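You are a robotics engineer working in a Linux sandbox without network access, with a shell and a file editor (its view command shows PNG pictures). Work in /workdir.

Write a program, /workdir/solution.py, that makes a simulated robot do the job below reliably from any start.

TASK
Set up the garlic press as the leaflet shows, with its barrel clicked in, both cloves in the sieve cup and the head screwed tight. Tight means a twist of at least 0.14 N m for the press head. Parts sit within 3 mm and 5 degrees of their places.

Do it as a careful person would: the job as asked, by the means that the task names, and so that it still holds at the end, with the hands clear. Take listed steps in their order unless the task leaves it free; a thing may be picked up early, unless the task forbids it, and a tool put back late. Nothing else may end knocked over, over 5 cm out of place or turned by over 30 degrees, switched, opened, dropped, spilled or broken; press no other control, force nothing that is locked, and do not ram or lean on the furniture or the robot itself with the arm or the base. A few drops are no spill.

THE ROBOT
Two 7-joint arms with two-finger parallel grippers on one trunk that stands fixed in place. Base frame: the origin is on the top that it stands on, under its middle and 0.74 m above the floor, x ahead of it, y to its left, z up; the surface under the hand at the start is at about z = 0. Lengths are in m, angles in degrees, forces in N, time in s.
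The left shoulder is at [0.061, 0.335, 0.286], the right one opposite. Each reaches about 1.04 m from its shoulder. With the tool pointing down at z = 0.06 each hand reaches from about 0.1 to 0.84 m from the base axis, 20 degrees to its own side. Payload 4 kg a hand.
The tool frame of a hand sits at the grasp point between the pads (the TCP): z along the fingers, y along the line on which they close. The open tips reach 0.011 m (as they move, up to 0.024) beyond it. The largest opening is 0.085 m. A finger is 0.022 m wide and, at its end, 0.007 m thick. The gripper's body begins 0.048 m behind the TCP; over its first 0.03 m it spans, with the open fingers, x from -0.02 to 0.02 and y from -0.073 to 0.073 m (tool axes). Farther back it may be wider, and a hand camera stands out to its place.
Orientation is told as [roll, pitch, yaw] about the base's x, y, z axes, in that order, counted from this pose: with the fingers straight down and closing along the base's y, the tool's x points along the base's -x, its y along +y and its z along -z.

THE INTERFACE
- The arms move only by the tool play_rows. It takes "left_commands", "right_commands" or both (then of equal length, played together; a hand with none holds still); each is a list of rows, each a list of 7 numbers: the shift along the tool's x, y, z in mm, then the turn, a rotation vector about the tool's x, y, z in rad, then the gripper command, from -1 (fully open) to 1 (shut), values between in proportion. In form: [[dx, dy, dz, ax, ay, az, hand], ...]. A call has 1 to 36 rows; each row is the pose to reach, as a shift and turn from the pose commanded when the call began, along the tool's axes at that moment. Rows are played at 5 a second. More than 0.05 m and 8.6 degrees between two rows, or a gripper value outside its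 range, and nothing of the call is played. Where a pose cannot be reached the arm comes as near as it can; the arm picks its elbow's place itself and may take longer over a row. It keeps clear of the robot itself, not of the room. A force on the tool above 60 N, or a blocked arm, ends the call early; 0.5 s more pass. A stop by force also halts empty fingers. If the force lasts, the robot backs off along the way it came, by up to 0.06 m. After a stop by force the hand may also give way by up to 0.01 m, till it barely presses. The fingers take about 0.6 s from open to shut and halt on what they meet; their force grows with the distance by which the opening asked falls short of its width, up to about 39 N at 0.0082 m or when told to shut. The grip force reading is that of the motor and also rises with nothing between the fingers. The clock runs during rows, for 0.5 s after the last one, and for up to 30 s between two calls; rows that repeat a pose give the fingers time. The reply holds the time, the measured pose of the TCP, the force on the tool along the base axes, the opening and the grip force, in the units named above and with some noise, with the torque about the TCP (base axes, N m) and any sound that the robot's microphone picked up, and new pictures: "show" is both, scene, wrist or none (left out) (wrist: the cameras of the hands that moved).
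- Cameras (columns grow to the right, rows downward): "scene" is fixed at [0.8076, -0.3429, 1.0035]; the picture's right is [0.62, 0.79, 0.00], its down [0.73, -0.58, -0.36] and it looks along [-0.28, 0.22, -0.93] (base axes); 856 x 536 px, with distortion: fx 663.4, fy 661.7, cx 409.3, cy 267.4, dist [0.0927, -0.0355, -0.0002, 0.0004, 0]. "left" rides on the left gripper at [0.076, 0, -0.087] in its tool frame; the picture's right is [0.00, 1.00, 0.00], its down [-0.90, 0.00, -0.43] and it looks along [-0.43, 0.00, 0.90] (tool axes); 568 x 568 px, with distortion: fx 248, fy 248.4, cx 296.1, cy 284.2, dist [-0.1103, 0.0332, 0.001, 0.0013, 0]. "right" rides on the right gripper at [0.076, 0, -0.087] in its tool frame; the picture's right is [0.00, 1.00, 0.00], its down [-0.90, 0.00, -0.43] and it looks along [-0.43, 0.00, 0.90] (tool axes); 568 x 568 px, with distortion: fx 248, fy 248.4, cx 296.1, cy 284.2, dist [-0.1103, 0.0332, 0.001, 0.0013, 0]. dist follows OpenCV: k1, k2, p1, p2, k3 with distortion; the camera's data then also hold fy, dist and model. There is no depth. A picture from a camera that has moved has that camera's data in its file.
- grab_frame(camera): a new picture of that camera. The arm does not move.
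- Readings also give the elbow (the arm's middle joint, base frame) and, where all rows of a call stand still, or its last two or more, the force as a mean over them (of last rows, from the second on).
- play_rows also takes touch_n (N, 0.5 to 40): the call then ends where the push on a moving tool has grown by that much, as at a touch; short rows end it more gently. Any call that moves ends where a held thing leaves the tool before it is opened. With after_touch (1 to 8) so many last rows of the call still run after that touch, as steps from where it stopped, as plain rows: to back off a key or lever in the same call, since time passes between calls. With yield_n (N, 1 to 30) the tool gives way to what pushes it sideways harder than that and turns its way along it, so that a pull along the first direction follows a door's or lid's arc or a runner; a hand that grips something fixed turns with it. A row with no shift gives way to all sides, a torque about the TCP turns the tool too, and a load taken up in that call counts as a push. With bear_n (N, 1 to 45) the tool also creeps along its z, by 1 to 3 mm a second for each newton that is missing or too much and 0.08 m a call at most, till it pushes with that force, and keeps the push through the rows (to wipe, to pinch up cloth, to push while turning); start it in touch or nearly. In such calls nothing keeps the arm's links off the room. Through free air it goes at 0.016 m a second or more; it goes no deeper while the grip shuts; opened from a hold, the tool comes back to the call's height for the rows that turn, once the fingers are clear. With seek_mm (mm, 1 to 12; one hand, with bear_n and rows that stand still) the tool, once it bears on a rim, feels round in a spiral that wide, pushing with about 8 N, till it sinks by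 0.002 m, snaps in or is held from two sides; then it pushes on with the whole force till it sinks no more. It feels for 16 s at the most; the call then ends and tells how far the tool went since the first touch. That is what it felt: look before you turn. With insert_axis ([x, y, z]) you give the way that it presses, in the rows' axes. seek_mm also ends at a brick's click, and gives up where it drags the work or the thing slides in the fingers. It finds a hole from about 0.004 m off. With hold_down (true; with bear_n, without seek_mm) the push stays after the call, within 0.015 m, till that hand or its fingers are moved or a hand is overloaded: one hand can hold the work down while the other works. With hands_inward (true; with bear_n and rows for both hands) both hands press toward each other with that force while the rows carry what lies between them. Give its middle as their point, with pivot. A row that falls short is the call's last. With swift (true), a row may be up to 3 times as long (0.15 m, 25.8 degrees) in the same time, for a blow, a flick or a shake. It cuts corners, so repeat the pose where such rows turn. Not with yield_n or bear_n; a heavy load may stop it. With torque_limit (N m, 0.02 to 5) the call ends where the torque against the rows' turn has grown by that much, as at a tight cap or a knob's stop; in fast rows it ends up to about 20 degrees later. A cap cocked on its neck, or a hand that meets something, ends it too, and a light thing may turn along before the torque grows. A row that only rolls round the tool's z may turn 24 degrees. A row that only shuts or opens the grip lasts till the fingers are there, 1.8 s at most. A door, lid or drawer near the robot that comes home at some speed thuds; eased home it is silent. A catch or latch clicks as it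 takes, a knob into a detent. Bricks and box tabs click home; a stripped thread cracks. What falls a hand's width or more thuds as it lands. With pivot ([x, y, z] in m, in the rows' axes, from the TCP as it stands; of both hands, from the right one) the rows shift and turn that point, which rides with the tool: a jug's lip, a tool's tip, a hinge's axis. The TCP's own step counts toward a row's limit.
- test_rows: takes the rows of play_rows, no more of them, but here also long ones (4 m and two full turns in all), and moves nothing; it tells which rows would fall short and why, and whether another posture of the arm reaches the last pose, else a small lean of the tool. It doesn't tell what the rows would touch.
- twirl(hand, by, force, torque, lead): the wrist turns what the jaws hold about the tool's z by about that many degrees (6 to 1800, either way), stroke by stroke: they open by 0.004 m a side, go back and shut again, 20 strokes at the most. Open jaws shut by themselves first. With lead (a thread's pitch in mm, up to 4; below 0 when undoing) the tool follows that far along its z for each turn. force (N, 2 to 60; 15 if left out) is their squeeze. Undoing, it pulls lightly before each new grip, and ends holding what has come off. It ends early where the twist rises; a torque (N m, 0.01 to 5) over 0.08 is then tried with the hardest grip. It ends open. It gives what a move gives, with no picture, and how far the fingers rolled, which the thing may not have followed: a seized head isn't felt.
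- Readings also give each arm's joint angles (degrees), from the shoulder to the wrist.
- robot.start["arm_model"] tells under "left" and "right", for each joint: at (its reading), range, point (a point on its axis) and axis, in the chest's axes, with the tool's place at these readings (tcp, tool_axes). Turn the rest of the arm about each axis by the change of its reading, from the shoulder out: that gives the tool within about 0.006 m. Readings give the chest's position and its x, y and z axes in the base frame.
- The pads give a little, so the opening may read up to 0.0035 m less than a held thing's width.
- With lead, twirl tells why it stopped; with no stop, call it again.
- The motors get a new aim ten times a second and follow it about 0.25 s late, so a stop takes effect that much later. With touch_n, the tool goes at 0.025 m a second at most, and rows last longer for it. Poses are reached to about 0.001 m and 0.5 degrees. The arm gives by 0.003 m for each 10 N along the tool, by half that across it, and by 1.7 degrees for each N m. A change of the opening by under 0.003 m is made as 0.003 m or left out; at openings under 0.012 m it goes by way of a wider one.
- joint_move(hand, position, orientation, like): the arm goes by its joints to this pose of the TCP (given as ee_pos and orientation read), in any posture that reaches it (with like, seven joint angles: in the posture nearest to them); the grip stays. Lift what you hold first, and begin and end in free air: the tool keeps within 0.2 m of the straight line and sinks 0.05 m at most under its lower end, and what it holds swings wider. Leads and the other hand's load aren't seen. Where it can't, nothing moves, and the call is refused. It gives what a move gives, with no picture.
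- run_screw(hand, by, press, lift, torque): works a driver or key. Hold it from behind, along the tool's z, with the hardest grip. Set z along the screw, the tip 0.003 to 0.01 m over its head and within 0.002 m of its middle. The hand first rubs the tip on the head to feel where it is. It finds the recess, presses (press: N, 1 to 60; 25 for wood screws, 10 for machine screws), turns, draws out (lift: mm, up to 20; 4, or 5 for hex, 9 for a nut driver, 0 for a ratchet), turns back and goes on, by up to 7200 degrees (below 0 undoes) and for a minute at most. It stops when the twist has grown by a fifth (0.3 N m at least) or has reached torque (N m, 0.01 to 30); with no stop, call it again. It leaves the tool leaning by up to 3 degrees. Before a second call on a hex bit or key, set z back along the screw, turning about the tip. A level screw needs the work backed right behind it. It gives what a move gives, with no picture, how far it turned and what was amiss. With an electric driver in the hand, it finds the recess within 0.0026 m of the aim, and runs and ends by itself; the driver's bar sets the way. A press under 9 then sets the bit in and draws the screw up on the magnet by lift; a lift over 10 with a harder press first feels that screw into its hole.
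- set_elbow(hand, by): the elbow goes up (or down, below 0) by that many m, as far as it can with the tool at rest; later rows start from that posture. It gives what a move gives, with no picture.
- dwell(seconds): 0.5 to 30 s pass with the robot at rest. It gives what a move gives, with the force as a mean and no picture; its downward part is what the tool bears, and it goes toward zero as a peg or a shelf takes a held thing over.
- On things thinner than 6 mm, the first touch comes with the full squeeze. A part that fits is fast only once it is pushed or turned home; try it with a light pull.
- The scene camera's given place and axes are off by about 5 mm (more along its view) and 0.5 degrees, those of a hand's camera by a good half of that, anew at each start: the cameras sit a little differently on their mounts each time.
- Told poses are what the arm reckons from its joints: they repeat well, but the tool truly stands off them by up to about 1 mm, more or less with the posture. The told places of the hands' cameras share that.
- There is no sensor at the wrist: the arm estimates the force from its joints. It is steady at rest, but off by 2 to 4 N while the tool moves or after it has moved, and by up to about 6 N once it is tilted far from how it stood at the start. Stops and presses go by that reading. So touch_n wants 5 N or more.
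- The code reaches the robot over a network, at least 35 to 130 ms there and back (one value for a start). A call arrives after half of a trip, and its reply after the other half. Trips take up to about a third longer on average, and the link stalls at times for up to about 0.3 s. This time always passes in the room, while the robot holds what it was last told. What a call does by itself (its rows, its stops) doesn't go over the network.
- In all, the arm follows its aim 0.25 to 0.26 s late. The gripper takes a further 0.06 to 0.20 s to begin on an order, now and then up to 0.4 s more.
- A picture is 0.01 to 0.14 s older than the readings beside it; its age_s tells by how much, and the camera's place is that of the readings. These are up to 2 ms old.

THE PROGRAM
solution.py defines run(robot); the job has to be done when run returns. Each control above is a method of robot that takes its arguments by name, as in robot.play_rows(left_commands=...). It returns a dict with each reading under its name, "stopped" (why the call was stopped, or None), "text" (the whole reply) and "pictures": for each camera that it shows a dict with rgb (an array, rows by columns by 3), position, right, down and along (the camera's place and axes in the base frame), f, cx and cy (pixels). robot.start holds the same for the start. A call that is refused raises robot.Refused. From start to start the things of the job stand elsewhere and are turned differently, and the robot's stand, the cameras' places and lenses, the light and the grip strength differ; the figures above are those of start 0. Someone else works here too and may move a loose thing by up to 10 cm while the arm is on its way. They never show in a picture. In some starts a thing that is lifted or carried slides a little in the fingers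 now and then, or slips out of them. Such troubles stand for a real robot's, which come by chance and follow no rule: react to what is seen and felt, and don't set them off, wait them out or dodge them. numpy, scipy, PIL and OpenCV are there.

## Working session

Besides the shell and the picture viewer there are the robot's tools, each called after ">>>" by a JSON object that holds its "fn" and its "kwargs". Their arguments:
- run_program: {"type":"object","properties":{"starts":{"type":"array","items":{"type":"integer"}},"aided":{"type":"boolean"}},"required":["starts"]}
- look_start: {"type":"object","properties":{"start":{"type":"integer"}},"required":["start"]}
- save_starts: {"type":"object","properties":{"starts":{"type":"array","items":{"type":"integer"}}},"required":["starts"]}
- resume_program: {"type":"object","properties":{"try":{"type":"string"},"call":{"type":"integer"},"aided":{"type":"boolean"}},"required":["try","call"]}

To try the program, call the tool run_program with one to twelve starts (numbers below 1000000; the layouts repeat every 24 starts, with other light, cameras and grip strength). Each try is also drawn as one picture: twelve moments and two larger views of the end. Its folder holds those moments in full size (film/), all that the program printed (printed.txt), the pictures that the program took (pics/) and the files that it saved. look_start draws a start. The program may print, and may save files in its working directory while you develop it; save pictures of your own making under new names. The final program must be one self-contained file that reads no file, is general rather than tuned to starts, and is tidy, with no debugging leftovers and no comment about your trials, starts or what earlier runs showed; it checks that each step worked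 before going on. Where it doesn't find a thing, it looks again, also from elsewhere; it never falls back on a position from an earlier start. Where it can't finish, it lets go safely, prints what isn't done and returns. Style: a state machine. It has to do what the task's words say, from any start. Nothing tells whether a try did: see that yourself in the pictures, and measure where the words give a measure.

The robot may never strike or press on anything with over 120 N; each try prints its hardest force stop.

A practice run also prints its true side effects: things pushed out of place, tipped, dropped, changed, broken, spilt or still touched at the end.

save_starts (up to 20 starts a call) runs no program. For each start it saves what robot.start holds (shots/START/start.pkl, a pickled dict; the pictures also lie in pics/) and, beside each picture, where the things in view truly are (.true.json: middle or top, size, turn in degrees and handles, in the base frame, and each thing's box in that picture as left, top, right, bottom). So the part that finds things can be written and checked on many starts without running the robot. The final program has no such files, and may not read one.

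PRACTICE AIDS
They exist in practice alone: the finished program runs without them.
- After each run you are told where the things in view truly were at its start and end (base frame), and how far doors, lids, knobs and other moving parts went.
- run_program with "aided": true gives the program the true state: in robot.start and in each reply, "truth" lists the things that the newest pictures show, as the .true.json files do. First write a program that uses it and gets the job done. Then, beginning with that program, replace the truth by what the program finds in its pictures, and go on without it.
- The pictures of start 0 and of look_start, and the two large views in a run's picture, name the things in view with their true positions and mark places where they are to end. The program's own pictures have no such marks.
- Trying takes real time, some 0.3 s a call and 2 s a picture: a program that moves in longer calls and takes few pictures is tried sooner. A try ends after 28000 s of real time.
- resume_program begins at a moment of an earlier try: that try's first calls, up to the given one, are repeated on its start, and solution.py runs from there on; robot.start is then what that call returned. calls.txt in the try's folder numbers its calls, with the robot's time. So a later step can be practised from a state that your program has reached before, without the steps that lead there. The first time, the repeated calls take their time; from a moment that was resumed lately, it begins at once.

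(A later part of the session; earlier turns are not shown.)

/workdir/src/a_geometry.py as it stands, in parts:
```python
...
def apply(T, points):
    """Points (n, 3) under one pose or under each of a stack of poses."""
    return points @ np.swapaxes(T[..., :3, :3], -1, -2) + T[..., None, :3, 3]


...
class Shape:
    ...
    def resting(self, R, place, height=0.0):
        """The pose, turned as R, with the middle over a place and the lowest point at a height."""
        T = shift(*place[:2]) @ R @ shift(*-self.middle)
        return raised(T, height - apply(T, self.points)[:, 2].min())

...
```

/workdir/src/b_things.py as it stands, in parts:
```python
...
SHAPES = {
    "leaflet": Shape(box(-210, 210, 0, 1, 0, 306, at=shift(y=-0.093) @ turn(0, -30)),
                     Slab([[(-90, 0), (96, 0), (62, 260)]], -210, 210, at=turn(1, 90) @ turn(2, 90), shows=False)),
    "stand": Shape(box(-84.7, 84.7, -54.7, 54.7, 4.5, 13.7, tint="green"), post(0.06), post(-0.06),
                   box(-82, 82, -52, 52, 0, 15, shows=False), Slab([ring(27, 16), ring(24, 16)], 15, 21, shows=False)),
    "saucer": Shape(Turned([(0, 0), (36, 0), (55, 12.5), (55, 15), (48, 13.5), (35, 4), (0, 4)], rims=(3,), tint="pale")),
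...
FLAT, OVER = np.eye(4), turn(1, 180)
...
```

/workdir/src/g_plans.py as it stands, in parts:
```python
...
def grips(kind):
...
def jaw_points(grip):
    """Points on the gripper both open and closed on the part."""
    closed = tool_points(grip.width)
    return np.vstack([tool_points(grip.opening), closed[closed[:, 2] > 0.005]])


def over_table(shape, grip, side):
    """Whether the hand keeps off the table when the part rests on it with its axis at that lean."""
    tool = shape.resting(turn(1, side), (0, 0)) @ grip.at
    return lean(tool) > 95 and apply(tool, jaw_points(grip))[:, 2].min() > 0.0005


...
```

```bash
cd /workdir; cat src/g_plans.py; cat dev/t_plan.py
```

```text
# ----------------------------------------------------------------------------
# Grips, and plans to take a part to its seat
# ----------------------------------------------------------------------------

# For each part, the height of its origin over the table: where it first meets the press,
# where the fingers let it go, and where it ends.
Seat = namedtuple("Seat", "entry release home spins")
ANY_SPIN, BOTH_WAYS = np.arange(0, 360, 15), np.array([0, 180])
SEATS = {"catch cup": Seat(0.021, 0.015, 0.015, ANY_SPIN), "yoke": Seat(0.093, 0.075, 0.075, BOTH_WAYS),
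         "barrel": Seat(0.080, 0.058, 0.058, ANY_SPIN), "sieve cup": Seat(0.116, 0.088, 0.061, ANY_SPIN),
         "clove": Seat(0.123, 0.122, 0.070, ANY_SPIN), "head": Seat(0.116, 0.109, 0.105, BOTH_WAYS)}

# `at` is the tool's pose in the part's frame, good under each of the `spins` about the part's z.
Grip = namedtuple("Grip", "at width opening spins seats cost")


def make_grip(kind, tip, tilt, width, spins, seats, cost=0.0, spare=16, about=0):
    """A grip with the middle of the fingertips at `tip` (mm), leaning about the closing line."""
    at = backed(shift(*np.array(tip) / 1000) @ turn(2, about) @ turn(1, tilt) @ TOOL_DOWN, finger_reach(width / 1000))
    opening = min(width + spare, 85)
    points = np.vstack([hand_points(round(width + 3))] + [hand_points(round(opening)) - back * UP for back in (0, 0.015)])
    clear = distances(SHAPES[kind], FLAT, apply(turn(2, spins) @ at, points)).min(1) > 0.0002
    return Grip(at, width / 1000, opening / 1000, np.array(spins)[clear], seats, cost + 0.5 * bool(tilt) + (tilt / 90) ** 2)


def round_grips(kind, width, level, tilts, seats_up_to=-1, cost=0.0):
    """Grips across a round part; the pads reach down (from below: up) to the level."""
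    for tilt in tilts:
        sine = math.sin(math.radians(tilt))
        tip = (-8 * sine, 0, level + 11 * abs(sine) * (1 if abs(tilt) <= 90 else -1))
        yield make_grip(kind, tip, tilt, width, ANY_SPIN, abs(tilt) <= seats_up_to, cost)


@lru_cache(None)
def grips(kind):
    above, below = np.arange(-90, 91, 15), np.r_[105:181:15, -165:-104:15]
    if kind == "catch cup":
        found = [*round_grips(kind, 53, 13, above, 30), *round_grips(kind, 53, 28, below)]
    elif kind == "sieve cup":
        found = [*round_grips(kind, 40, 30, above, 45), *round_grips(kind, 40, 20, below)]
    elif kind == "barrel":
        found = [*round_grips(kind, 46.6, 27.5, above, 0), *round_grips(kind, 58, 35, below)]
    elif kind == "head":
        found = [make_grip(kind, (0, 0, 4.8), 0, 54, BOTH_WAYS, True),
                 *round_grips(kind, 25.2, 16.5, (45, 60, 75, 90, -60, -75, -90)),
                 *round_grips(kind, 54, 17, below, cost=0.5), *round_grips(kind, 54, -3, (75, 90, -75, -90), cost=0.5)]
    elif kind == "yoke":
        found = []
        for tilt in range(-60, 61, 15):
            sine, cosine = math.sin(math.radians(tilt)), math.cos(math.radians(tilt))
            along, level = -11 * np.sign(tilt) * cosine, -3.5 + 11 * abs(sine)
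            found.append(make_grip(kind, (along, 0, level), tilt, 72, BOTH_WAYS, abs(tilt) <= 30))
            for end in (1, -1):
                found.append(make_grip(kind, (54 * end + along, 0, level), tilt, 32, BOTH_WAYS, False, 0.6))
                found.append(make_grip(kind, (48 * end, along / 2, level), tilt, 52, BOTH_WAYS, False, 0.8, about=90))
    else:
        found = [make_grip(kind, (-3, 0, level + 6 * abs(math.sin(math.radians(tilt)))), tilt, 14.5, BOTH_WAYS, True,
                           cost + abs(about) / 30, 10, about)
                 for level, cost in ((-4, 0.0), (-2.5, 0.4), (-1, 1.2)) for tilt in (0, 15, -15, 30, -30)
                 for about in (0, 15, -15)]
    return [grip for grip in found if len(grip.spins)]


def jaw_points(grip):
    """Points on the gripper both open and closed on the part."""
    closed = tool_points(grip.width)
    return np.vstack([tool_points(grip.opening), closed[closed[:, 2] > 0.005]])


def over_table(shape, grip, side):
    """Whether the hand keeps off the table when the part rests on it with its axis at that lean."""
    tool = shape.resting(turn(1, side), (0, 0)) @ grip.at
    return lean(tool) > 95 and apply(tool, jaw_points(grip))[:, 2].min() > 0.0005


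# `hold` is the part's pose in the tool frame; `target` is where the part is to be put.
Pick = namedtuple("Pick", "cost arm grip hold hover")
Place = namedtuple("Place", "cost target hover seats")


class Planner:
    """Chooses an arm and a grip, and where to put a part down if it needs another grip."""

    APPROACH = 0.09
    LIFT = 0.035

    def __init__(self, room):
        self.room = room
        self.failed = []        # tool poses of picks that went wrong

    def picks(self, arm, part, allowed):
        """The ways for an arm to take the part, the best first."""
        room, tools, costs, used = self.room, [], [], []
        for grip in allowed:
            poses = part.T @ turn(2, grip.spins) @ grip.at
            poses = poses[(lean(poses) > 95) & (np.abs(poses[:, 2, 1]) < 0.72)]
            gaps = room.tool_gaps(poses, jaw_points(grip), (part,)) if len(poses) else np.zeros(0)
            for T, clearance in zip(poses[gaps > 0.0005], gaps[gaps > 0.0005]):
                tools.append(T)
                used.append(grip)
                costs.append(grip.cost + ((180 - lean(T)) / 60) ** 2 + 6 * T[2, 1] ** 2 + max(0, 1 - clearance / 0.008)
                             + sum(1.5 for F in self.failed if np.abs(F - T).max() < 0.05))
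        if not tools:
            return
        for cost, number, q in room.postures(arm, np.array(tools), arm.q, np.array(costs), (part,)):
            T, grip = tools[number], used[number]
            way, hold = arm.chain.follow(q, backed(T, self.APPROACH)), inv(T) @ part.T
            if (room.is_clear(arm, way, tool_points(grip.opening), 0.0, (part,))
                    and room.is_clear(arm, arm.chain.follow(q, raised(T, self.LIFT)), tool_points(grip.width), 0.0, (part,))):
                yield Pick(cost, arm, grip, hold, way[-1])

    def best_place(self, arm, part, grip, hold, near, targets, costs, rise, seats):
        """The best of the targets that the arm can lower the held part to from `rise` above."""
        room, tools = self.room, targets @ inv(hold)
        gaps = room.tool_gaps(tools, jaw_points(grip), (part,))
        good = np.flatnonzero(gaps > 0.0003)
        costs = costs + np.maximum(0, 1 - gaps / 0.008) + 0.5 * (tools[:, 2, 0] < -0.3)
        for cost, number, q in room.postures(arm, tools[good], near, costs[good], (part,)) if len(good) else ():
            T = tools[good[number]]
            way = arm.chain.follow(q, raised(T, rise))
            if (room.is_clear(arm, way, tool_points(grip.width), 0.0, (part,))
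                    and room.is_clear(arm, arm.chain.follow(q, backed(T, 0.06)), tool_points(grip.opening), 0.0, (part,))
                    and (not seats or part.kind not in ("barrel", "head") or self.can_spin(arm, part, q))):
                return Place(cost, targets[good[number]], way[-1], seats)
        return None

    def can_spin(self, arm, part, q):
        """Whether the wrist is free to turn as far as this part needs."""
        start, by = (-170, 340) if part.kind == "head" else (q[6], -64 * np.sign(q[6]))
        way = np.c_[np.tile(q[:6], (18, 1)), start + np.linspace(0, by, 18)]
        return self.room.is_clear(arm, way, tool_points(WIDE)[tool_points(WIDE)[:, 2] < 0], 0.0, (part,))

    def seat_place(self, arm, part, grip, hold, near):
        seat = SEATS[part.kind]
        targets = self.room.things["stand"].T @ shift(z=seat.release) @ turn(2, seat.spins)
        return self.best_place(arm, part, grip, hold, near, targets, np.zeros(len(targets)),
                               max(seat.entry, 0.09) + 0.025 - seat.release, True)

    def table_place(self, arm, part, grip, hold, near, leans):
        """A free spot to put the part down at, with its axis at one of the leans."""
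        closing = turn(2, 90 - heading(inv(hold)[:3, 1]))
        spots = self.room.free_spots(part)
        for side in leans:
            poses = np.array([part.shape.resting(turn(2, yaw) @ turn(1, side) @ closing, spot)
                              for spot, _ in spots for yaw in ANY_SPIN])
            if len(poses) and over_table(part.shape, grip, side):
                costs = np.repeat([cost for _, cost in spots], len(ANY_SPIN))
                place = self.best_place(arm, part, grip, hold, near, poses, costs, self.LIFT, False)
                if place:
                    return place
        return None

    def outlook(self, arm, point, distance, unlike=()):
        """A posture in which the arm's camera sees a point from about that far and from well
        above, with the hand turned unlike in the given poses; and its cost."""
        room, points = self.room, tool_points(arm.opening)
        turns = np.array([turn(2, yaw) @ turn(1, pitch) @ TOOL_DOWN
                          for yaw in ANY_SPIN for pitch in (-10, 5, -25, 20, -40, 35, 50, 65)])
        sight = turn(1, -12)[:3, 2]
        tools = np.vstack([shift(*point) @ turns @ shift(*(-far * sight - arm.mount[:3, 3]))
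                           for far in (distance, distance + 0.06)])
        eyes = (tools @ arm.mount)[:, :3, 3]
        costs = 8 * (1 - unit(eyes - point)[:, 2]) + np.repeat([0, 1], len(turns))
        for T in unlike:
            costs += 6 * np.maximum(0, tools[:, :3, 1] @ T[:3, 1])
        screens = [(shape, T, 0.03) for shape, T, _ in room.screens()[:-2]]
        good = np.flatnonzero(room.tool_gaps(tools, points) > 0.025)
        for cost, number, q in room.postures(arm, tools[good], arm.q, costs[good]):
            if not hidden(point[None], eyes[good[number]], screens)[0]:
                return cost, q
        return np.inf, None

    def lying(self, part):
        leans = [lean(part.T)] if 45 < lean(part.T) < 135 else [lean(R) for R, _ in RESTS[part.kind][1:2]]
        return leans + [-side for side in leans]

    def plan(self, part, extra):
        """The pick and the place: at the seat if that can be done, else upright on a handy spot,
        else lying there. `extra` is each arm's added cost."""
        every = grips(part.kind)
        for leans in (None, [0], self.lying(part)):
            allowed = [g for g in every if (g.seats if leans is None else any(over_table(part.shape, g, side) for side in leans))]
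            plans = []
            for arm in sorted(self.room.arms, key=extra.get):
                hopeless, count = set(), 0
                for pick in islice(self.picks(arm, part, allowed), 25):
                    if count == 3 or plans and pick.cost + extra[arm] > min(cost for cost, *_ in plans):
                        break
                    if id(pick.grip) not in hopeless:
                        choice = (arm, part, pick.grip, pick.hold, pick.hover)
                        place = self.seat_place(*choice) if leans is None else self.table_place(*choice, leans)
                        if place:
                            plans.append((pick.cost + place.cost + extra[arm], pick, place))
                            count += 1
                        else:
                            hopeless.add(id(pick.grip))
            if plans:
                return min(plans, key=lambda plan: plan[0])[1:]
        raise Trouble(f"no way to take the {part.name}")
from lib import *
t=time.time()
for k in SEATS: g=grips(k); print(k,len(g),sum(len(x.spins) for x in g),sum(x.seats for x in g),round(time.time()-t,1))
for n in map(int,sys.argv[1:]):
    room=true_room(n); P=Planner(room)
    for a in room.arms: set_q(a,Room.PARKED)
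    extra={a:0.0 for a in room.arms}
    for name in ['catch cup','yoke','barrel','sieve cup','first clove','second clove','head']:
        part=room.things[name]; out=[]
        for step in range(4):
            t=time.time()
            try: pick,place=P.plan(part,extra)
            except Trouble as e: out.append('FAIL '+str(e)); break
            tool=part.T@inv(pick.hold)
            out.append(f"{pick.arm.side[0]} w{1000*pick.grip.width:.0f} a{lean(pick.grip.at)*-1+180:.0f} tilt{180-lean(tool):.0f} c{pick.cost:.1f}+{place.cost:.1f} "+('SEAT' if place.seats else f'({place.target[0,3]:.2f},{place.target[1,3]:.2f}) lean{lean(place.target):.0f}')+f' {time.time()-t:.1f}s')
            extra={a:0.0 if a is pick.arm else 1.5 for a in room.arms}
            room.put(part,place.target,0.001)
            if place.seats: break
        print(n,f'{name:12s}',' -> '.join(out),flush=True)
        room.put(part,room.things['stand'].T@shift(z=SEATS[part.kind].home),0.0); part.seated=True
```

```bash
cd /workdir; cat src/h_job.py; cat dev/devtail.py dev/lib.py dev/build.py
```

```text
# ----------------------------------------------------------------------------
# The job
# ----------------------------------------------------------------------------

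State = Enum("State", "SURVEY NEXT SEARCH INSPECT PLAN APPROACH GRASP CARRY SET_DOWN FIT RELEASE CHECK RECOVER FINISH DONE")

ORDER = ("catch cup", "yoke", "barrel", "sieve cup", "first clove", "second clove", "head")


class Job:
    """Takes the parts to the stand in the leaflet's order. Each state's method returns the next state."""

    PATIENCE = 10       # troubles with one part before it is given up

    def __init__(self, robot):
        self.robot = robot
        self.arms = [Arm(robot, side, self.listen) for side in ("left", "right")]
        self.room = Room(self.arms)
        self.eyes, self.planner = Eyes(robot, self.room), Planner(self.room)
        self.things, self.stand = self.room.things, self.room.things["stand"]
        self.arm = None         # the arm that is out; the other is parked
        self.part = self.pick = self.place = None
        self.clicked = self.tight = False
        self.troubles, self.last_trouble = Counter(), None

    def run(self):
        state = State.SURVEY
        while state is not State.DONE:
            try:
                state = getattr(self, state.name.lower())()
            except Trouble as trouble:
                self.last_trouble = trouble
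                self.troubles[self.part] += 1
                if isinstance(trouble, Dropped):
                    self.part.lost, self.arm.load = True, None
                if state is State.FINISH:
                    break
                state = State.RECOVER if self.troubles[self.part] <= self.PATIENCE else State.FINISH
        self.report()

    def listen(self, text):
        for line in text.splitlines():
            if "heard" in line and ("snap" in line or "pop" in line):
                self.clicked = line.rfind("snap") > line.rfind("pop")

    def report(self):
        left = [f"the {name} is not in place" for name in ORDER if not self.things[name].seated]
        left += ["the barrel is not clicked in"] * (not self.clicked) + ["the head is not tight"] * (not self.tight)
        print(f"Not done: {'; '.join(left)}. Last trouble: {self.last_trouble}" if left else "The garlic press is set up.")

    # -- getting about and looking ---------------------------------------------

    def use(self, arm):
        """Bring an arm out (None: neither), with the other one parked."""
        if self.arm and self.arm is not arm:
            self.room.park(self.arm)
        self.arm = arm

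    def switching(self):
        """What it costs to go on with each arm."""
        return {arm: 1.0 * (arm is not self.arm) + 1.5 * (not arm.calibrated) for arm in self.arms}

    def look_at(self, point, distance, arms=None, unlike=()):
        """Bring a hand's camera over a point and take a view."""
        choices = [(*self.planner.outlook(arm, point, distance, unlike), arm) for arm in arms or self.arms]
        _, q, arm = min(choices, key=lambda choice: choice[0] + self.switching()[choice[2]])
        if q is None:
            raise Trouble("no camera can be brought there")
        self.use(arm)
        self.room.travel(arm, q)
        return self.eyes.look(arm)

    def calibrate(self, arm):
        """Look at the stand from four sides, to learn how the arm's camera sits."""
        views, poses = [], []
        for distance in (0.3, 0.2, 0.26, 0.2):
            views.append(self.look_at(self.stand.T[:3, 3], distance, [arm], poses))
            poses.append(arm.T)
            if len(views) == 1 and self.stand not in self.eyes.update(views[0]):
                raise Trouble("the stand isn't where it was")
        self.eyes.calibrate(arm, views)

    def outlooks(self, thing):
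        """Views in which to look for a thing: from where the cameras are, then from all over the table."""
        if self.arm:
            yield self.eyes.look(self.arm)
        self.use(None)
        yield self.eyes.look()
        last = self.stand.middle() if thing.T is None and self.stand.T is not None else \
            np.array([0.3, 0, 0]) if thing.T is None else thing.middle()
        places = [np.array([x, y, 0]) for x in (0.1, 0.35, 0.6, 0.85) for y in (-0.35, -0.1, 0.15, 0.35)]
        places.sort(key=lambda place: np.linalg.norm(place - last))
        for place in [last * [1, 1, 0]] + places:
            try:
                yield self.look_at(place, 0.36)
            except Trouble:
                continue

    # -- states ----------------------------------------------------------------

    def survey(self):
        """Raise and park both arms, and see where things are."""
        for arm in self.arms:
            arm.move(raised(arm.T, max(0.0, 0.36 - arm.T[2, 3])), pace=0.03)
        self.eyes.search(self.eyes.look(), [self.things["leaflet"]])
        for arm in self.arms:
            self.room.park(arm)
        self.eyes.search(self.eyes.look(), [thing for thing in self.things.values() if thing.lost])
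        return State.NEXT

    def next(self):
        self.part = next((self.things[name] for name in ORDER if not self.things[name].seated), None)
        if self.part is None:
            return State.FINISH
        if any(thing.lost for thing in (self.things["leaflet"], self.stand, self.part)):
            return State.SEARCH
        return State.INSPECT if self.part.doubt > 0.004 else State.PLAN

    def search(self):
        thing = next(thing for thing in (self.things["leaflet"], self.stand, self.part) if thing.lost)
        for view in self.outlooks(thing):
            self.eyes.update(view)
            self.eyes.search(view, [t for t in self.room.loose() if t.lost])
            if not thing.lost:
                return State.NEXT
        self.troubles[self.part] += self.PATIENCE // 3
        raise Trouble(f"the {thing.name} wasn't found")

    def inspect(self):
        """Have a closer look at the part and at what stands round it."""
        point = self.part.middle()
        costs = {arm: self.planner.outlook(arm, point, 0.24)[0] + extra for arm, extra in self.switching().items()}
        arm = min(costs, key=costs.get)
        if not arm.calibrated:
            self.calibrate(arm)
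        elif self.part not in self.eyes.update(self.look_at(point, 0.24, [arm])):
            self.part.lost = True
            raise Trouble(f"the {self.part.name} isn't where it was")
        return State.NEXT

    def plan(self):
        self.pick, self.place = self.planner.plan(self.part, self.switching())
        if not self.pick.arm.calibrated:
            self.calibrate(self.pick.arm)
            return State.NEXT
        self.use(self.pick.arm)
        return State.APPROACH

    def approach(self):
        """Close in on the part, looking again till it is seen to stay where it is."""
        arm, part, pick = self.arm, self.part, self.pick
        planned = part.T
        self.room.travel(arm, pick.hover)
        arm.jaws(pick.grip.opening)
        for back in (Planner.APPROACH, 0.04, 0.04, 0.04):
            before = part.T
            arm.move(backed(part.T @ inv(pick.hold), back))
            if part not in self.eyes.update(self.eyes.look(arm)):
                raise Trouble(f"the {part.name} isn't seen before the hand")
            distance, angle = gap(planned, part.T)
            way = between(arm.T, part.T @ inv(pick.hold), 5)
            if distance > 0.012 or angle > 12 or self.room.tool_gaps(way, tool_points(pick.grip.opening), (part,)).min() < -0.001:
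                raise Trouble(f"the {part.name} or a neighbour has moved")
            if back < Planner.APPROACH and gap(before, part.T)[0] < 0.0015:
                return State.GRASP
        raise Trouble(f"the {part.name} doesn't stay put")

    def grasp(self):
        arm, part, grip = self.arm, self.part, self.pick.grip
        target = part.T @ inv(self.pick.hold)
        self.planner.failed.append(target)
        arm.settle(backed(target, 0.035))
        if arm.move(target, touch_n=9) and gap(arm.T, target)[0] > 0.002:
            raise Trouble(f"the fingers met something before they reached the {part.name}")
        if part.kind == "clove":
            self.pinch()
        else:
            arm.jaws(0.0)
            if abs(arm.opening - grip.width + 0.0005) > 0.003:
                raise Trouble(f"the fingers didn't close on the {part.name} as they should")
        self.planner.failed.pop()
        arm.load, arm.hold = part, self.pick.hold
        arm.move(raised(arm.T, Planner.LIFT), pace=0.012)
        return State.CARRY

    def pinch(self):
        """Take a clove with the least squeeze that holds it."""
        arm = self.arm
        for opening in (0.0133, 0.0123, 0.0113):
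            arm.jaws(opening)
            if arm.squeeze > 1.5:
                return
            arm.jaws(self.pick.grip.opening)
        raise Trouble("there is no clove between the fingers")

    def carry(self):
        self.room.travel(self.arm, self.place.hover)
        return State.FIT if self.place.seats else State.SET_DOWN

    def set_down(self):
        """Put the part on the table, to take it again with a better grip."""
        arm, part = self.arm, self.part
        view = self.eyes.look(arm)
        self.eyes.in_hand(view, arm)
        self.eyes.update(view)
        target = part.shape.resting(pose(self.place.target[:3, :3]), apply(self.place.target, part.shape.middle[None])[0])
        arm.move(raised(target, 0.012) @ inv(arm.hold))
        arm.move(raised(target, -0.002) @ inv(arm.hold), pace=0.004, touch_n=6)
        return State.RELEASE

    def fit(self):
        {"barrel": self.fit_barrel, "head": self.fit_head, "clove": self.line_up}.get(self.part.kind, self.fit_plain)()
        return State.RELEASE

    def release(self):
        arm, part = self.arm, self.part
        arm.load = None
        arm.jaws(self.pick.grip.opening)
        arm.move(backed(arm.T, 0.06))
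        if self.place.seats:
            return State.CHECK
        self.room.put(part, part.shape.resting(pose(self.place.target[:3, :3]), part.middle()), 0.005)
        self.eyes.update(self.eyes.look(arm))
        return State.NEXT

    def check(self):
        """See that the part sits where it should."""
        part = self.part
        home = self.seat(SEATS[part.kind].home)
        self.arm.jaws(WIDE)
        view = self.look_at(home[:3, 3], 0.19, [self.arm])
        self.room.put(part, home, 0.0)
        part.seated = True
        self.eyes.update(view)
        self.eyes.check(view, part)
        return State.NEXT

    def recover(self):
        """After a trouble: put down what is held, or back off with open fingers."""
        arm = self.arm
        if arm is None:
            return State.NEXT if self.part else State.SURVEY
        if arm.load:
            arm.move(raised(arm.T, 0.03))
            self.place = self.planner.table_place(arm, self.part, self.pick.grip, arm.hold, arm.q,
                                                  [0] + self.planner.lying(self.part))
            if self.place is None:
                raise Trouble(f"there is no room to put the {self.part.name} down")
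            return State.CARRY
        if self.pick:
            arm.jaws(max(self.pick.grip.opening, arm.opening))
        for _ in range(3):
            if self.room.tool_gaps(arm.T[None], tool_points(arm.opening))[0] < 0.03:
                arm.move(backed(arm.T, 0.03))
        return State.NEXT

    def finish(self):
        """Leave the hands empty and clear."""
        arm = self.arm
        if arm and arm.load:
            arm.move(raised(arm.T, -apply(arm.load.T, arm.load.shape.points)[:, 2].min()), touch_n=6)
            arm.load = None
            arm.jaws(self.pick.grip.opening)
            arm.move(backed(arm.T, 0.06))
        self.use(None)
        return State.DONE

    # -- putting the parts in ----------------------------------------------------

    def seat(self, height):
        """The part's pose at a height on the axis of what takes it, turned about as it is now."""
        below = {"barrel": "yoke", "sieve cup": "barrel", "clove": "barrel", "head": "barrel"}.get(self.part.kind, "stand")
        base = self.things[below]
        top = apply(inv(self.stand.T) @ base.T, base.shape.high[None] * UP)[0]
        spin = heading((inv(self.stand.T) @ self.part.T)[:3, 0])
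        spin -= wrap(spin, 180) if self.part.kind == "yoke" or self.part.kind == "head" and not self.tight else 0
        return self.stand.T @ shift(top[0], top[1], height) @ turn(2, spin)

    def line_up(self):
        """Bring the held part just over its seat, going by pictures of both."""
        arm, seat = self.arm, SEATS[self.part.kind]
        for rise in (None, 0.005, 0.005, 0.005):
            if rise:
                arm.settle(self.seat(seat.entry + rise) @ inv(arm.hold))
            view = self.eyes.look(arm)
            self.eyes.in_hand(view, arm)
            if self.stand not in self.eyes.update(view):
                raise Trouble("the stand isn't seen under the hand")
            target = self.seat(seat.entry + 0.005)
            if rise and gap(self.part.T, target)[0] < 0.001:
                break
        arm.settle(target @ inv(arm.hold))

    def height(self):
        return (inv(self.stand.T) @ self.part.T)[2, 3]

    def lower(self, height, force):
        """Lower the held part till it is at a height or meets that force. Returns its height."""
        self.arm.move(raised(self.arm.T, height - self.height()), pace=0.004, touch_n=force)
        return self.height()

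    def enter(self, aim, enough):
        """Lower the held part into its seat toward a height, till it gets at least as low as `enough`."""
        arm = self.arm
        for attempt in range(3):
            self.line_up()
            if self.lower(aim, 8) < enough:
                return
            if attempt:
                arm.play([arm.aim] * 2, bear_n=10, seek_mm=3, insert_axis=(-arm.T[2, :3]).tolist())
                if self.lower(aim, 8) < enough:
                    return
            arm.move(raised(arm.T, SEATS[self.part.kind].entry + 0.012 - self.height()))
        raise Trouble(f"the {self.part.name} won't go in")

    def fit_plain(self):
        seat = SEATS[self.part.kind]
        self.enter(seat.release - 0.002 * (seat.release == seat.home), seat.release + 0.003)

    def spin(self, degrees, sink=0.0, pace=3.0, **feel):
        """Turn the held part clockwise about the press's axis."""
        axis = shift(*self.part.T[:3, 3]) @ pose(self.stand.T[:3, :3])
        shares = np.linspace(0, 1, 1 + math.ceil(abs(degrees) / pace))[1:]
        way = [axis @ shift(z=-sink * s) @ turn(2, -degrees * s) @ inv(axis) @ self.arm.aim for s in shares]
        return self.arm.play(way + way[-1:], **feel)

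    def fit_barrel(self):
        """Turn the barrel on the yoke till its hexagon drops in, then press till it clicks."""
        arm, shoulder = self.arm, 0.070
        self.enter(shoulder - 0.005, shoulder + 0.004)
        step, start = -3 * np.sign(arm.q[6]), self.height()
        for _ in range(24):
            if self.height() < min(shoulder - 0.003, start):
                break
            if self.height() < start - 0.001 or self.height() < shoulder - 0.003:
                self.lower(shoulder - 0.006, 8)
            else:
                self.spin(step)
        else:
            raise Trouble("the barrel's hexagon doesn't drop in")
        self.lower(SEATS["barrel"].home, 15)
        for force in (32, 45):
            if not self.clicked:
                arm.play([arm.aim] * 6, bear_n=force)
        if not self.clicked:
            raise Trouble("the barrel doesn't click in")

    def fit_head(self):
        """Set the head on the barrel's neck and screw it down, half a turn at a time."""
        arm, seat = self.arm, SEATS["head"]
        self.enter(seat.release - 0.002, seat.release + 0.003)
        for _ in range(9):
            stroke = min(165 - arm.q[6], 330)
            if self.spin(stroke, stroke / 360 * 0.002, 12, torque_limit=0.45):
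                self.tight = True
                return
            self.regrip()
        raise Trouble("the head doesn't get tight")

    def regrip(self):
        """Let go of the head, turn the wrist back over its handle by half a turn and take it again."""
        arm = self.arm
        arm.load, start = None, arm.T
        arm.jaws(WIDE)
        arm.move(raised(start, 0.014))
        self.spin(-180, pace=20)
        arm.move(raised(arm.T, start[2, 3] - arm.T[2, 3]), touch_n=9)
        arm.jaws(0.0)
        arm.load, arm.hold = self.part, inv(arm.T) @ self.part.T


def run(robot):
    Job(robot).run()


# ======== development only ========
import pickle as _pickle, time as _time, traceback as _tb
_LOG = open("log.txt", "w")
_CALLS = []
_S = dict(n=0, t=0.0, job=None, truth={})
np.set_printoptions(precision=4, suppress=True, linewidth=200)
def _log(*a):
    print(f"[{_S['n']:3d} {_S['t']:6.1f}]", *a, file=_LOG, flush=True)
def _p(T):
    return f"({1000*T[0,3]:.1f},{1000*T[1,3]:.1f},{1000*T[2,3]:.1f}) lean{lean(T):.1f} yaw{heading(T[:3,0]):.1f}"
_NAMES={'press stand':'stand','steel catch cup':'catch cup','press yoke':'yoke','steel sieve cup':'sieve cup','brass barrel':'barrel','press head':'head','leaflet':'leaflet','white saucer':'saucer','plump garlic clove':'clove'}
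def _err(thing, T=None):
    T = thing.T if T is None else T
    c = apply(T, thing.shape.middle[None])[0]
    ts = [t for t in _S['truth'] if _NAMES.get(t['name']) == thing.kind]
    if not ts: return ''
    t = min(ts, key=lambda t: np.linalg.norm(c - t['centre']))
    return f"  ERR{np.round(1000*(c-t['centre']),1)} true tilt{t['tilt']} yaw{t['yaw']}"
class _Robot:
    def __init__(s, robot):
        s.r, s.start, s.Refused = robot, robot.start, robot.Refused
        _CALLS.append(('start', {}, s.strip(robot.start)))
    def strip(s, r):
        r = dict(r); r['pictures'] = {k: {a: b for a, b in v.items() if a != 'rgb'} for k, v in r.get('pictures', {}).items()}
        return r
    def __getattr__(s, name):
        def f(**kw):
            try: r = getattr(s.r, name)(**kw)
            except s.Refused as e:
                _CALLS.append((name, kw, str(e))); _log('   REFUSED', name, e); raise
            _S['n'] += 1; _S['t'] = r['t']; _CALLS.append((name, kw, s.strip(r)))
            if name == 'grab_frame':
                _S['truth'] = r.get('truth', []); _log('   pic', kw['camera'])
            else:
                side = kw.get('hand') or ('left' if 'left_commands' in kw else 'right')
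                more = {k: v for k, v in kw.items() if k not in ('left_commands', 'right_commands', 'hand', 'position', 'orientation', 'like')}
                heard = [l for l in r['text'].splitlines() if 'heard' in l or 'out of reach' in l or name == 'twirl' and not l.startswith(('left', 'right', 'chest', 't:'))]
                _log('   ', name[:5], side[0], len(kw.get(side + '_commands', [])), more or '', np.round(np.array(r[side + '_ee_pos']) * 1000, 1).tolist(), r[side + '_orientation'], 'F', r[side + '_force'], 'Mz', r[side + '_moment'][2],
                     'w', r[side + '_gripper_width'], r[side + '_gripper_force'], 'q7', r[side + '_joint angles'][6], (r['stopped'] or '')[:60], *heard)
            return r
        return f
def _wrap(cls, name, after=None, before=None):
    old = getattr(cls, name)
    def f(self, *a, **k):
        b = before(self, *a, **k) if before else None
        r = old(self, *a, **k)
        if after: after(self, r, b, *a, **k)
        return r
    setattr(cls, name, f)
def _state(name):
    old = getattr(Job, name)
    def f(self):
        _log('STATE', name.upper(), self.part.name if self.part else '')
        try: return old(self)
        except Trouble as t:
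            _log('TROUBLE', name, repr(t)); print(f"{_S['n']}:{name}: {t}"); raise
    setattr(Job, name, f)
for _s in State:
    if _s is not State.DONE: _state(_s.name.lower())
_old_fit = fit
def fit(views, parts, T, *a, **k):
    r = _old_fit(views, parts, T, *a, **k); _S['fit'] = r[0]; _S.setdefault('fits', []).append(r[0]); return r
def _f(f): return f"m{f.match:.2f} s{f.seen:.2f} M{f.merit:.1f}"
def _clear(*a, **k): _S['fits'] = []
_wrap(Eyes, 'follow', lambda s, r, b, v, t: _S['fits'] and (r is not None or t is _S['job'].part or t.kind == 'stand') and _log('      follow', t.name, r, _f(_S['fit']), _p(_S['fit'].T), f'd{1000*t.doubt:.1f}', _err(t, _S['fit'].T)), _clear)
_wrap(Eyes, 'search', lambda s, r, b, v, w, *a: [_log('      search', t.name, 'LOST' if t.lost else _p(t.T) + _err(t)) for t in w])
_wrap(Eyes, 'in_hand', lambda s, r, b, v, arm: _log('      in_hand', [_f(f) for f in _S['fits']], 'vs nominal', np.round(untwist(arm.hold @ inv(_S['job'].pick.hold)) * [1000, 1000, 1000, 57.3, 57.3, 57.3], 1), _p(arm.load.T), _err(arm.load)), _clear)
_wrap(Eyes, 'calibrate', lambda s, r, b, arm, v: _log('      calibrated', np.round(untwist(inv(b) @ arm.mount) * [1000, 1000, 1000, 57.3, 57.3, 57.3], 2), _f(_S['fits'][0])), lambda s, arm, v: (_clear(), arm.mount)[1])
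_wrap(Eyes, 'check', lambda s, r, b, v, t: _log('      check', t.name, r, [_f(f) + ' ' + _p(inv(s.room.things['stand'].T) @ f.T) for f in _S['fits']], _err(t)), _clear)
_wrap(Planner, 'plan', lambda s, r, b, part, e: _log('      plan', r[0].arm.side, f"w{1000*r[0].grip.width:.0f} a{180-lean(r[0].grip.at):.0f} tilt{180-lean(part.T@inv(r[0].hold)):.0f} c{r[0].cost:.1f}+{r[1].cost:.1f}", 'SEAT' if r[1].seats else 'STAGE', _p(r[1].target)))
def run(robot):
    t0 = _time.process_time(); w0 = _time.time()
    try:
        _S['job'] = Job(_Robot(robot)); _S['job'].run()
    except Exception:
        _log(_tb.format_exc()); print(_tb.format_exc()[-1200:])
    finally:
        _pickle.dump(_CALLS, open('calls.pkl', 'wb'))
        print(f"calls {_S['n']} robot {_S['t']:.0f}s cpu {_time.process_time()-t0:.0f}s wall {_time.time()-w0:.0f}s")
# offline access to the sources
import glob,json,pickle,sys,time
for _f in sorted(glob.glob('/workdir/src/*.py')):
    exec(compile(open(_f).read(),_f,'exec'),globals())
np.set_printoptions(precision=4,suppress=True,linewidth=200)
def start(n): return pickle.load(open(f'/workdir/shots/{n}/start.pkl','rb'))
def loadpic(path):
    d=json.load(open(path[:-4]+'.json')); d['rgb']=cv2.imread(path)[:,:,::-1].copy(); return d
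NAMES={'press stand':'stand','steel catch cup':'catch cup','press yoke':'yoke','steel sieve cup':'sieve cup','brass barrel':'barrel','press head':'head','leaflet':'leaflet','white saucer':'saucer','plump garlic clove':'clove'}
def truth(n):
    out={}
    for cam in ('left','right','scene'):
        k=0
        for t in json.load(open(f'/workdir/shots/{n}/pics/000_{cam}.true.json'))['things']:
            name=NAMES.get(t['name'])
            if name=='leaflet' and abs(t['centre'][2]-0.133)>0.01: continue
            if name=='clove':
                if any(np.allclose(t['centre'],o['centre']) for o in out.values()): continue
                name='second clove' if 'first clove' in out else 'first clove'
            if name: out[name]=t
    return out
def true_pose(name,t):
    c=np.array(t['centre']); R=turn(2,t['yaw'])
    if name=='head': R=R@turn(1,90)
    if 'clove' in name: R=R@turn(2,90)
    sh=SHAPES['clove' if 'clove' in name else name]
    return shift(*c)@R@shift(*-sh.middle)
class FakeRobot:
    class Refused(Exception): pass
    def __init__(s,st): s.start=st
def montage(ims,cols,out):
    h=max(i.shape[0] for i in ims); w=max(i.shape[1] for i in ims); rows=(len(ims)+cols-1)//cols
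    M=np.zeros((rows*h,cols*w,3),np.uint8)
    for k,i in enumerate(ims): M[k//cols*h:k//cols*h+i.shape[0],k%cols*w:k%cols*w+i.shape[1]]=i
    cv2.imwrite(out,M[:,:,::-1])
def classmap(v):
    col={'green':(0,255,0),'brass':(255,128,0),'pale':(0,128,255),'garlic':(255,255,0),'black':(255,0,255)}
    im=sum(v.tints[k][...,None]*np.array(c) for k,c in col.items())+v.table[...,None]*70
    fr=cv2.resize(v.free.astype(np.uint8),tuple(v.size),interpolation=0)
    im=np.clip(im,0,255)*(0.35+0.65*fr[...,None])
    return im.astype(np.uint8)
def wrist_view(path,opening=85,extra=()):
    p=loadpic(path); side='left' if 'left' in path else 'right'
    st=start(0); a=Arm(FakeRobot(st),side,None)
    T=camera_pose(p); tool=T@inv(a.mount)
    v=View(p,T,[(hand_shape(opening),tool,0.002)]+list(extra)); v.tool=tool
    return v
def overlay(im,v,shape,T,col=(255,0,0),k=1):
    P,D,_,_=outline(v,[(shape,FLAT)],T)
    for u in v.project(apply(T,P)): cv2.circle(im,tuple(np.round((u*k+(k-1)/2)*16).astype(int)),8 if k==1 else 14,col,-1,cv2.LINE_AA,4)
def robot_screens(st,cam):
    rb=FakeRobot(st); arms=[Arm(rb,s,None) for s in('left','right')]
    screens=[(MAST,np.eye(4),0.01)]
    for a in arms:
        b=a.chain.balls(*a.chain.forward(a.q[None])[:2])[0]; b=np.vstack([b[0]*[1,1,0.2],b]); B=np.r_[0.055,BALLS]
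        if a.side==cam: screens+=[(Balls(b[:LINKS],B[:LINKS]),np.eye(4),0.005),(hand_shape(85),a.T,0.002)]
        else: screens.append((Balls(b,B),np.eye(4),0.005))
    return screens
def true_room(n,doubt=0.001):
    st=start(n); rb=FakeRobot(st); arms=[Arm(rb,s,None) for s in('left','right')]; room=Room(arms)
    tr={}
    for m in (n%24,n%24+24):
        if m<40: tr.update(truth(m))
    for k,t in tr.items():
        T=true_pose(k,t)
        if 'clove' in k: T[2,3]=0.0112
        else: T[2,3]-=apply(T,room.things[k].shape.points)[:,2].min()
        room.put(room.things[k],T,0.01 if k=='leaflet' else doubt)
    return room
def set_q(arm,q): arm.q=np.array(q,float); arm.T=arm.aim=arm.chain.forward(arm.q[None])[0][0]
import glob,sys
def text(dev):
    s=''.join(open(f).read() for f in sorted(glob.glob('/workdir/src/*.py')))
    if dev: s+=open('/workdir/dev/devtail.py').read()
    return s
if __name__=='__main__':
    open('/workdir/solution.py','w').write(text('final' not in sys.argv))
```

View /workdir/start0/pics/000_scene.png

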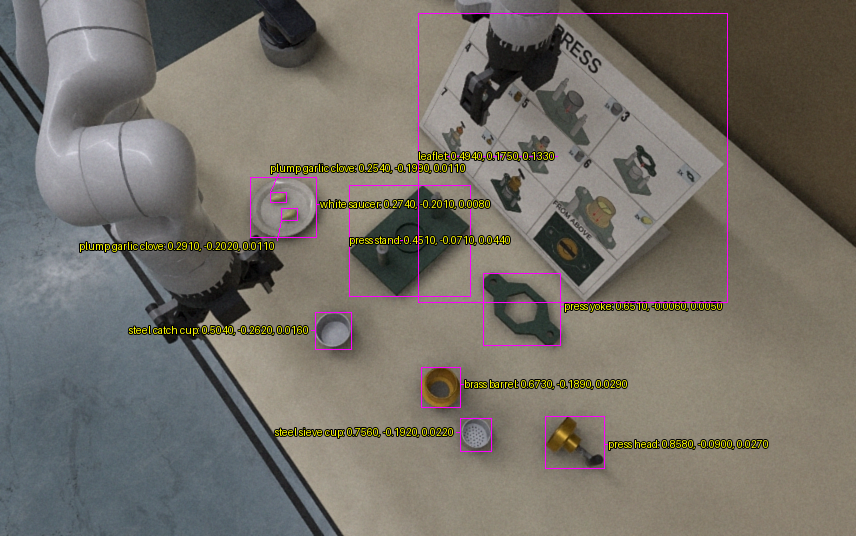

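```bash
cd /workdir; git status --short | head -5; cat .gitignore; time python dev/t_plan.py 0 2 10
```

```text
catch cup 24 576 5 0.5
yoke 32 64 5 1.8
barrel 24 576 1 3.1
sieve cup 24 576 7 3.6
clove 45 72 45 4.2
head 23 482 1 5.5
0 catch cup    r w53 a0 tilt0 c0.7+0.5 SEAT 1.0s
0 yoke         r w72 a0 tilt0 c1.6+0.9 SEAT 0.5s
0 barrel       r w47 a0 tilt0 c0.6+0.7 SEAT 0.5s
0 sieve cup    r w40 a0 tilt0 c0.7+1.5 SEAT 0.8s
0 first clove  r w14 a15 tilt15 c4.3+1.0 SEAT 0.9s
0 second clove r w14 a15 tilt15 c3.2+1.1 SEAT 0.8s
0 head         r w25 a90 tilt30 c4.2+1.4 (0.62,-0.16) lean90 0.8s -> r w25 a90 tilt0 c2.2+0.8 (0.62,-0.16) lean90 0.4s -> r w25 a90 tilt0 c2.2+0.8 (0.62,-0.16) lean90 0.4s -> r w25 a90 tilt0 c2.2+0.8 (0.62,-0.16) lean90 0.5s
2 catch cup    r w53 a0 tilt0 c0.9+0.9 SEAT 0.6s
2 yoke         r w72 a15 tilt15 c2.2+0.8 SEAT 0.2s
2 barrel       l w47 a0 tilt0 c1.4+0.8 SEAT 0.3s
2 sieve cup    r w40 a45 tilt45 c2.3+1.6 SEAT 1.0s
2 first clove  l w14 a30 tilt30 c6.3+1.4 SEAT 0.2s
2 second clove r w14 a15 tilt15 c3.0+1.4 SEAT 0.7s
2 head         r w54 a135 tilt45 c4.5+1.8 (0.27,-0.24) lean90 0.4s -> r w54 a105 tilt15 c3.5+1.0 (0.27,-0.23) lean90 0.8s -> r w54 a105 tilt15 c3.4+1.0 (0.27,-0.23) lean90 1.1s -> r w54 a105 tilt15 c3.4+1.0 (0.27,-0.23) lean90 0.7s
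10 catch cup    r w53 a0 tilt0 c0.9+1.4 SEAT 0.5s
10 yoke         r w72 a0 tilt0 c1.8+2.7 (0.32,-0.02) lean0 2.1s -> r w72 a0 tilt0 c1.8+2.6 (0.32,-0.02) lean0 1.7s -> r w72 a0 tilt0 c1.8+2.6 (0.32,-0.02) lean0 1.4s -> r w72 a0 tilt0 c1.8+2.6 (0.32,-0.02) lean0 1.6s
10 barrel       l w47 a0 tilt0 c0.9+1.3 SEAT 1.5s
10 sieve cup    l w40 a15 tilt15 c1.6+1.8 SEAT 0.8s
10 first clove  r w14 a15 tilt15 c3.9+1.8 SEAT 0.6s
10 second clove r w14 a0 tilt0 c2.2+1.3 SEAT 0.4s
10 head         r w25 a60 tilt30 c3.5+1.8 (0.28,-0.04) lean90 0.7s -> r w25 a60 tilt30 c2.0+2.4 (0.32,-0.04) lean0 0.4s -> r w54 a0 tilt0 c1.4+1.1 SEAT 0.2sbash: git: command not found
cat: .gitignore: No such file or directory

real	0m31.869s
user	0m27.924s
sys	0m1.578s
```

```bash
cd /workdir; cat > /tmp/a.py <<'E'
import sys; sys.path.insert(0,'/workdir/dev')
from lib import *
sh=SHAPES['head']
for g in grips('head'):
    a=math.degrees(math.atan2(-g.at[0,2],-g.at[2,2]))
    tool=sh.resting(FLAT,(0,0))@g.at
    print(round(g.width*1000),round(a),'nspin',len(g.spins),0 in g.spins,'low up',round(1000*apply(tool,jaw_points(g))[:,2].min(),1),over_table(sh,g,0), 'cam z',round(apply(tool,np.array([[0.076,0,-0.087]]))[0,2],3), g.spins[:7])
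E
python /tmp/a.py; cat dev/ex8.py
```

```text
54 0 nspin 2 True low up 4.8 True cam z 0.112 [  0 180]
25 45 nspin 8 True low up 16.5 True cam z 0.157 [  0  15  90 165 180 195 270]
25 60 nspin 8 True low up 16.5 True cam z 0.147 [  0  75  90 105 180 255 270]
25 75 nspin 24 True low up -3.6 False cam z 0.129 [ 0 15 30 45 60 75 90]
25 90 nspin 24 True low up -32.4 False cam z 0.104 [ 0 15 30 45 60 75 90]
25 -60 nspin 8 True low up -1.9 False cam z 0.016 [  0  75  90 105 180 255 270]
25 -75 nspin 24 True low up -38.4 False cam z -0.018 [ 0 15 30 45 60 75 90]
25 -90 nspin 24 True low up -72.3 False cam z -0.048 [ 0 15 30 45 60 75 90]
54 105 nspin 24 True low up -86.5 False cam z 0.052 [ 0 15 30 45 60 75 90]
54 120 nspin 24 True low up -125.2 False cam z 0.02 [ 0 15 30 45 60 75 90]
54 135 nspin 24 True low up -157.5 False cam z -0.013 [ 0 15 30 45 60 75 90]
54 150 nspin 24 True low up -179.7 False cam z -0.044 [ 0 15 30 45 60 75 90]
54 165 nspin 24 True low up -188.5 False cam z -0.07 [ 0 15 30 45 60 75 90]
54 180 nspin 24 True low up -183.4 False cam z -0.09 [ 0 15 30 45 60 75 90]
54 -165 nspin 24 True low up -189.4 False cam z -0.109 [ 0 15 30 45 60 75 90]
54 -150 nspin 24 True low up -189.3 False cam z -0.12 [ 0 15 30 45 60 75 90]
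54 -135 nspin 24 True low up -178.5 False cam z -0.12 [ 0 15 30 45 60 75 90]
54 -120 nspin 24 True low up -154.4 False cam z -0.112 [ 0 15 30 45 60 75 90]
54 -105 nspin 24 True low up -122.7 False cam z -0.095 [ 0 15 30 45 60 75 90]
54 75 nspin 24 True low up -24.1 False cam z 0.109 [ 0 15 30 45 60 75 90]
54 90 nspin 24 True low up -51.9 False cam z 0.084 [ 0 15 30 45 60 75 90]
54 -75 nspin 24 True low up -58.9 False cam z -0.038 [ 0 15 30 45 60 75 90]
54 -90 nspin 24 True low up -91.8 False cam z -0.068 [ 0 15 30 45 60 75 90]
def near(y,ref,per=180): return ref+(y-ref+per/2)%per-per/2
def run(robot):
    A=X(robot,'right'); A.see('stand',cam='scene'); S=A.c('barrel')
    A.mv(g=G(0.06)); A.see('head',cam='scene'); c=A.c('head'); y=143; h=np.array([np.cos(np.radians(y)),np.sin(np.radians(y)),0])
    o=c-h*0.035; al=np.radians(60); zt=-(h*np.cos(al)+np.array([0,0,np.sin(al)])); yt=np.cross([0,0,1],h); xt=np.cross(yt,zt)
    if xt@h<0: xt,yt=-xt,-yt
    R=np.array([xt,yt,zt]).T; p=o+h*0.0165-zt*0.0237+xt*0.011+[0,0,-0.003]
    A.travel(p-zt*0.08,R); A.see('head'); A.mv(p,touch_n=8,tag='at'); A.see('head'); A.mv(g=1,tag='grip'); A.see('head'); A.up(0.06,n=3); A.see('head')
    Rh=np.array([[0,0,1.],np.cross(h,[0,0,1.]),h]).T; Ho=o+[0,0,0.06]
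    Rg=Rh.T@A.R; pg=Rh.T@(A.p-Ho)
    Rn=Rot.from_euler('z',180,degrees=True).as_matrix(); spot=np.array([0.72,-0.32,0.0])
    A.mv([0.72,-0.3,0.2]); jm(A,[0.72,-0.3,0.2],D(180),psis=[0]); jm(A,[0.72,-0.3,0.2],D(180,30),psis=[0]); A.travel(spot+Rn@pg+[0,0,0.04],Rn@Rg,z=0.15); A.see('head'); A.up(-0.05,touch_n=8,step=0.005,tag='down'); A.see('head'); A.mv(g=G(0.05),tag='open'); A.mv(A.p-A.R[:,2]*0.06); A.see('head')
    A.mv(g=-1);c=A.c('head'); A.travel([*c[:2],0.12],D(180),z=0.16); A.see('head'); A.mv([*c[:2],0.0255],touch_n=8,tag='at'); A.see('head'); A.mv(g=1,tag='grip'); A.see('head'); A.up(0.04,n=3); A.see('head')
    A.mv([*A.p[:2],0.15]); A.mv([0.6,-0.25,0.17]); A.mv([*S[:2],0.16],D(300)); A.see('head','barrel'); d=A.c('barrel')-A.c('head'); d[2]=0; A.mv(A.p+d); A.see('head')
    A.up(-0.04,touch_n=8,step=0.004,tag='down'); A.see('head')
```

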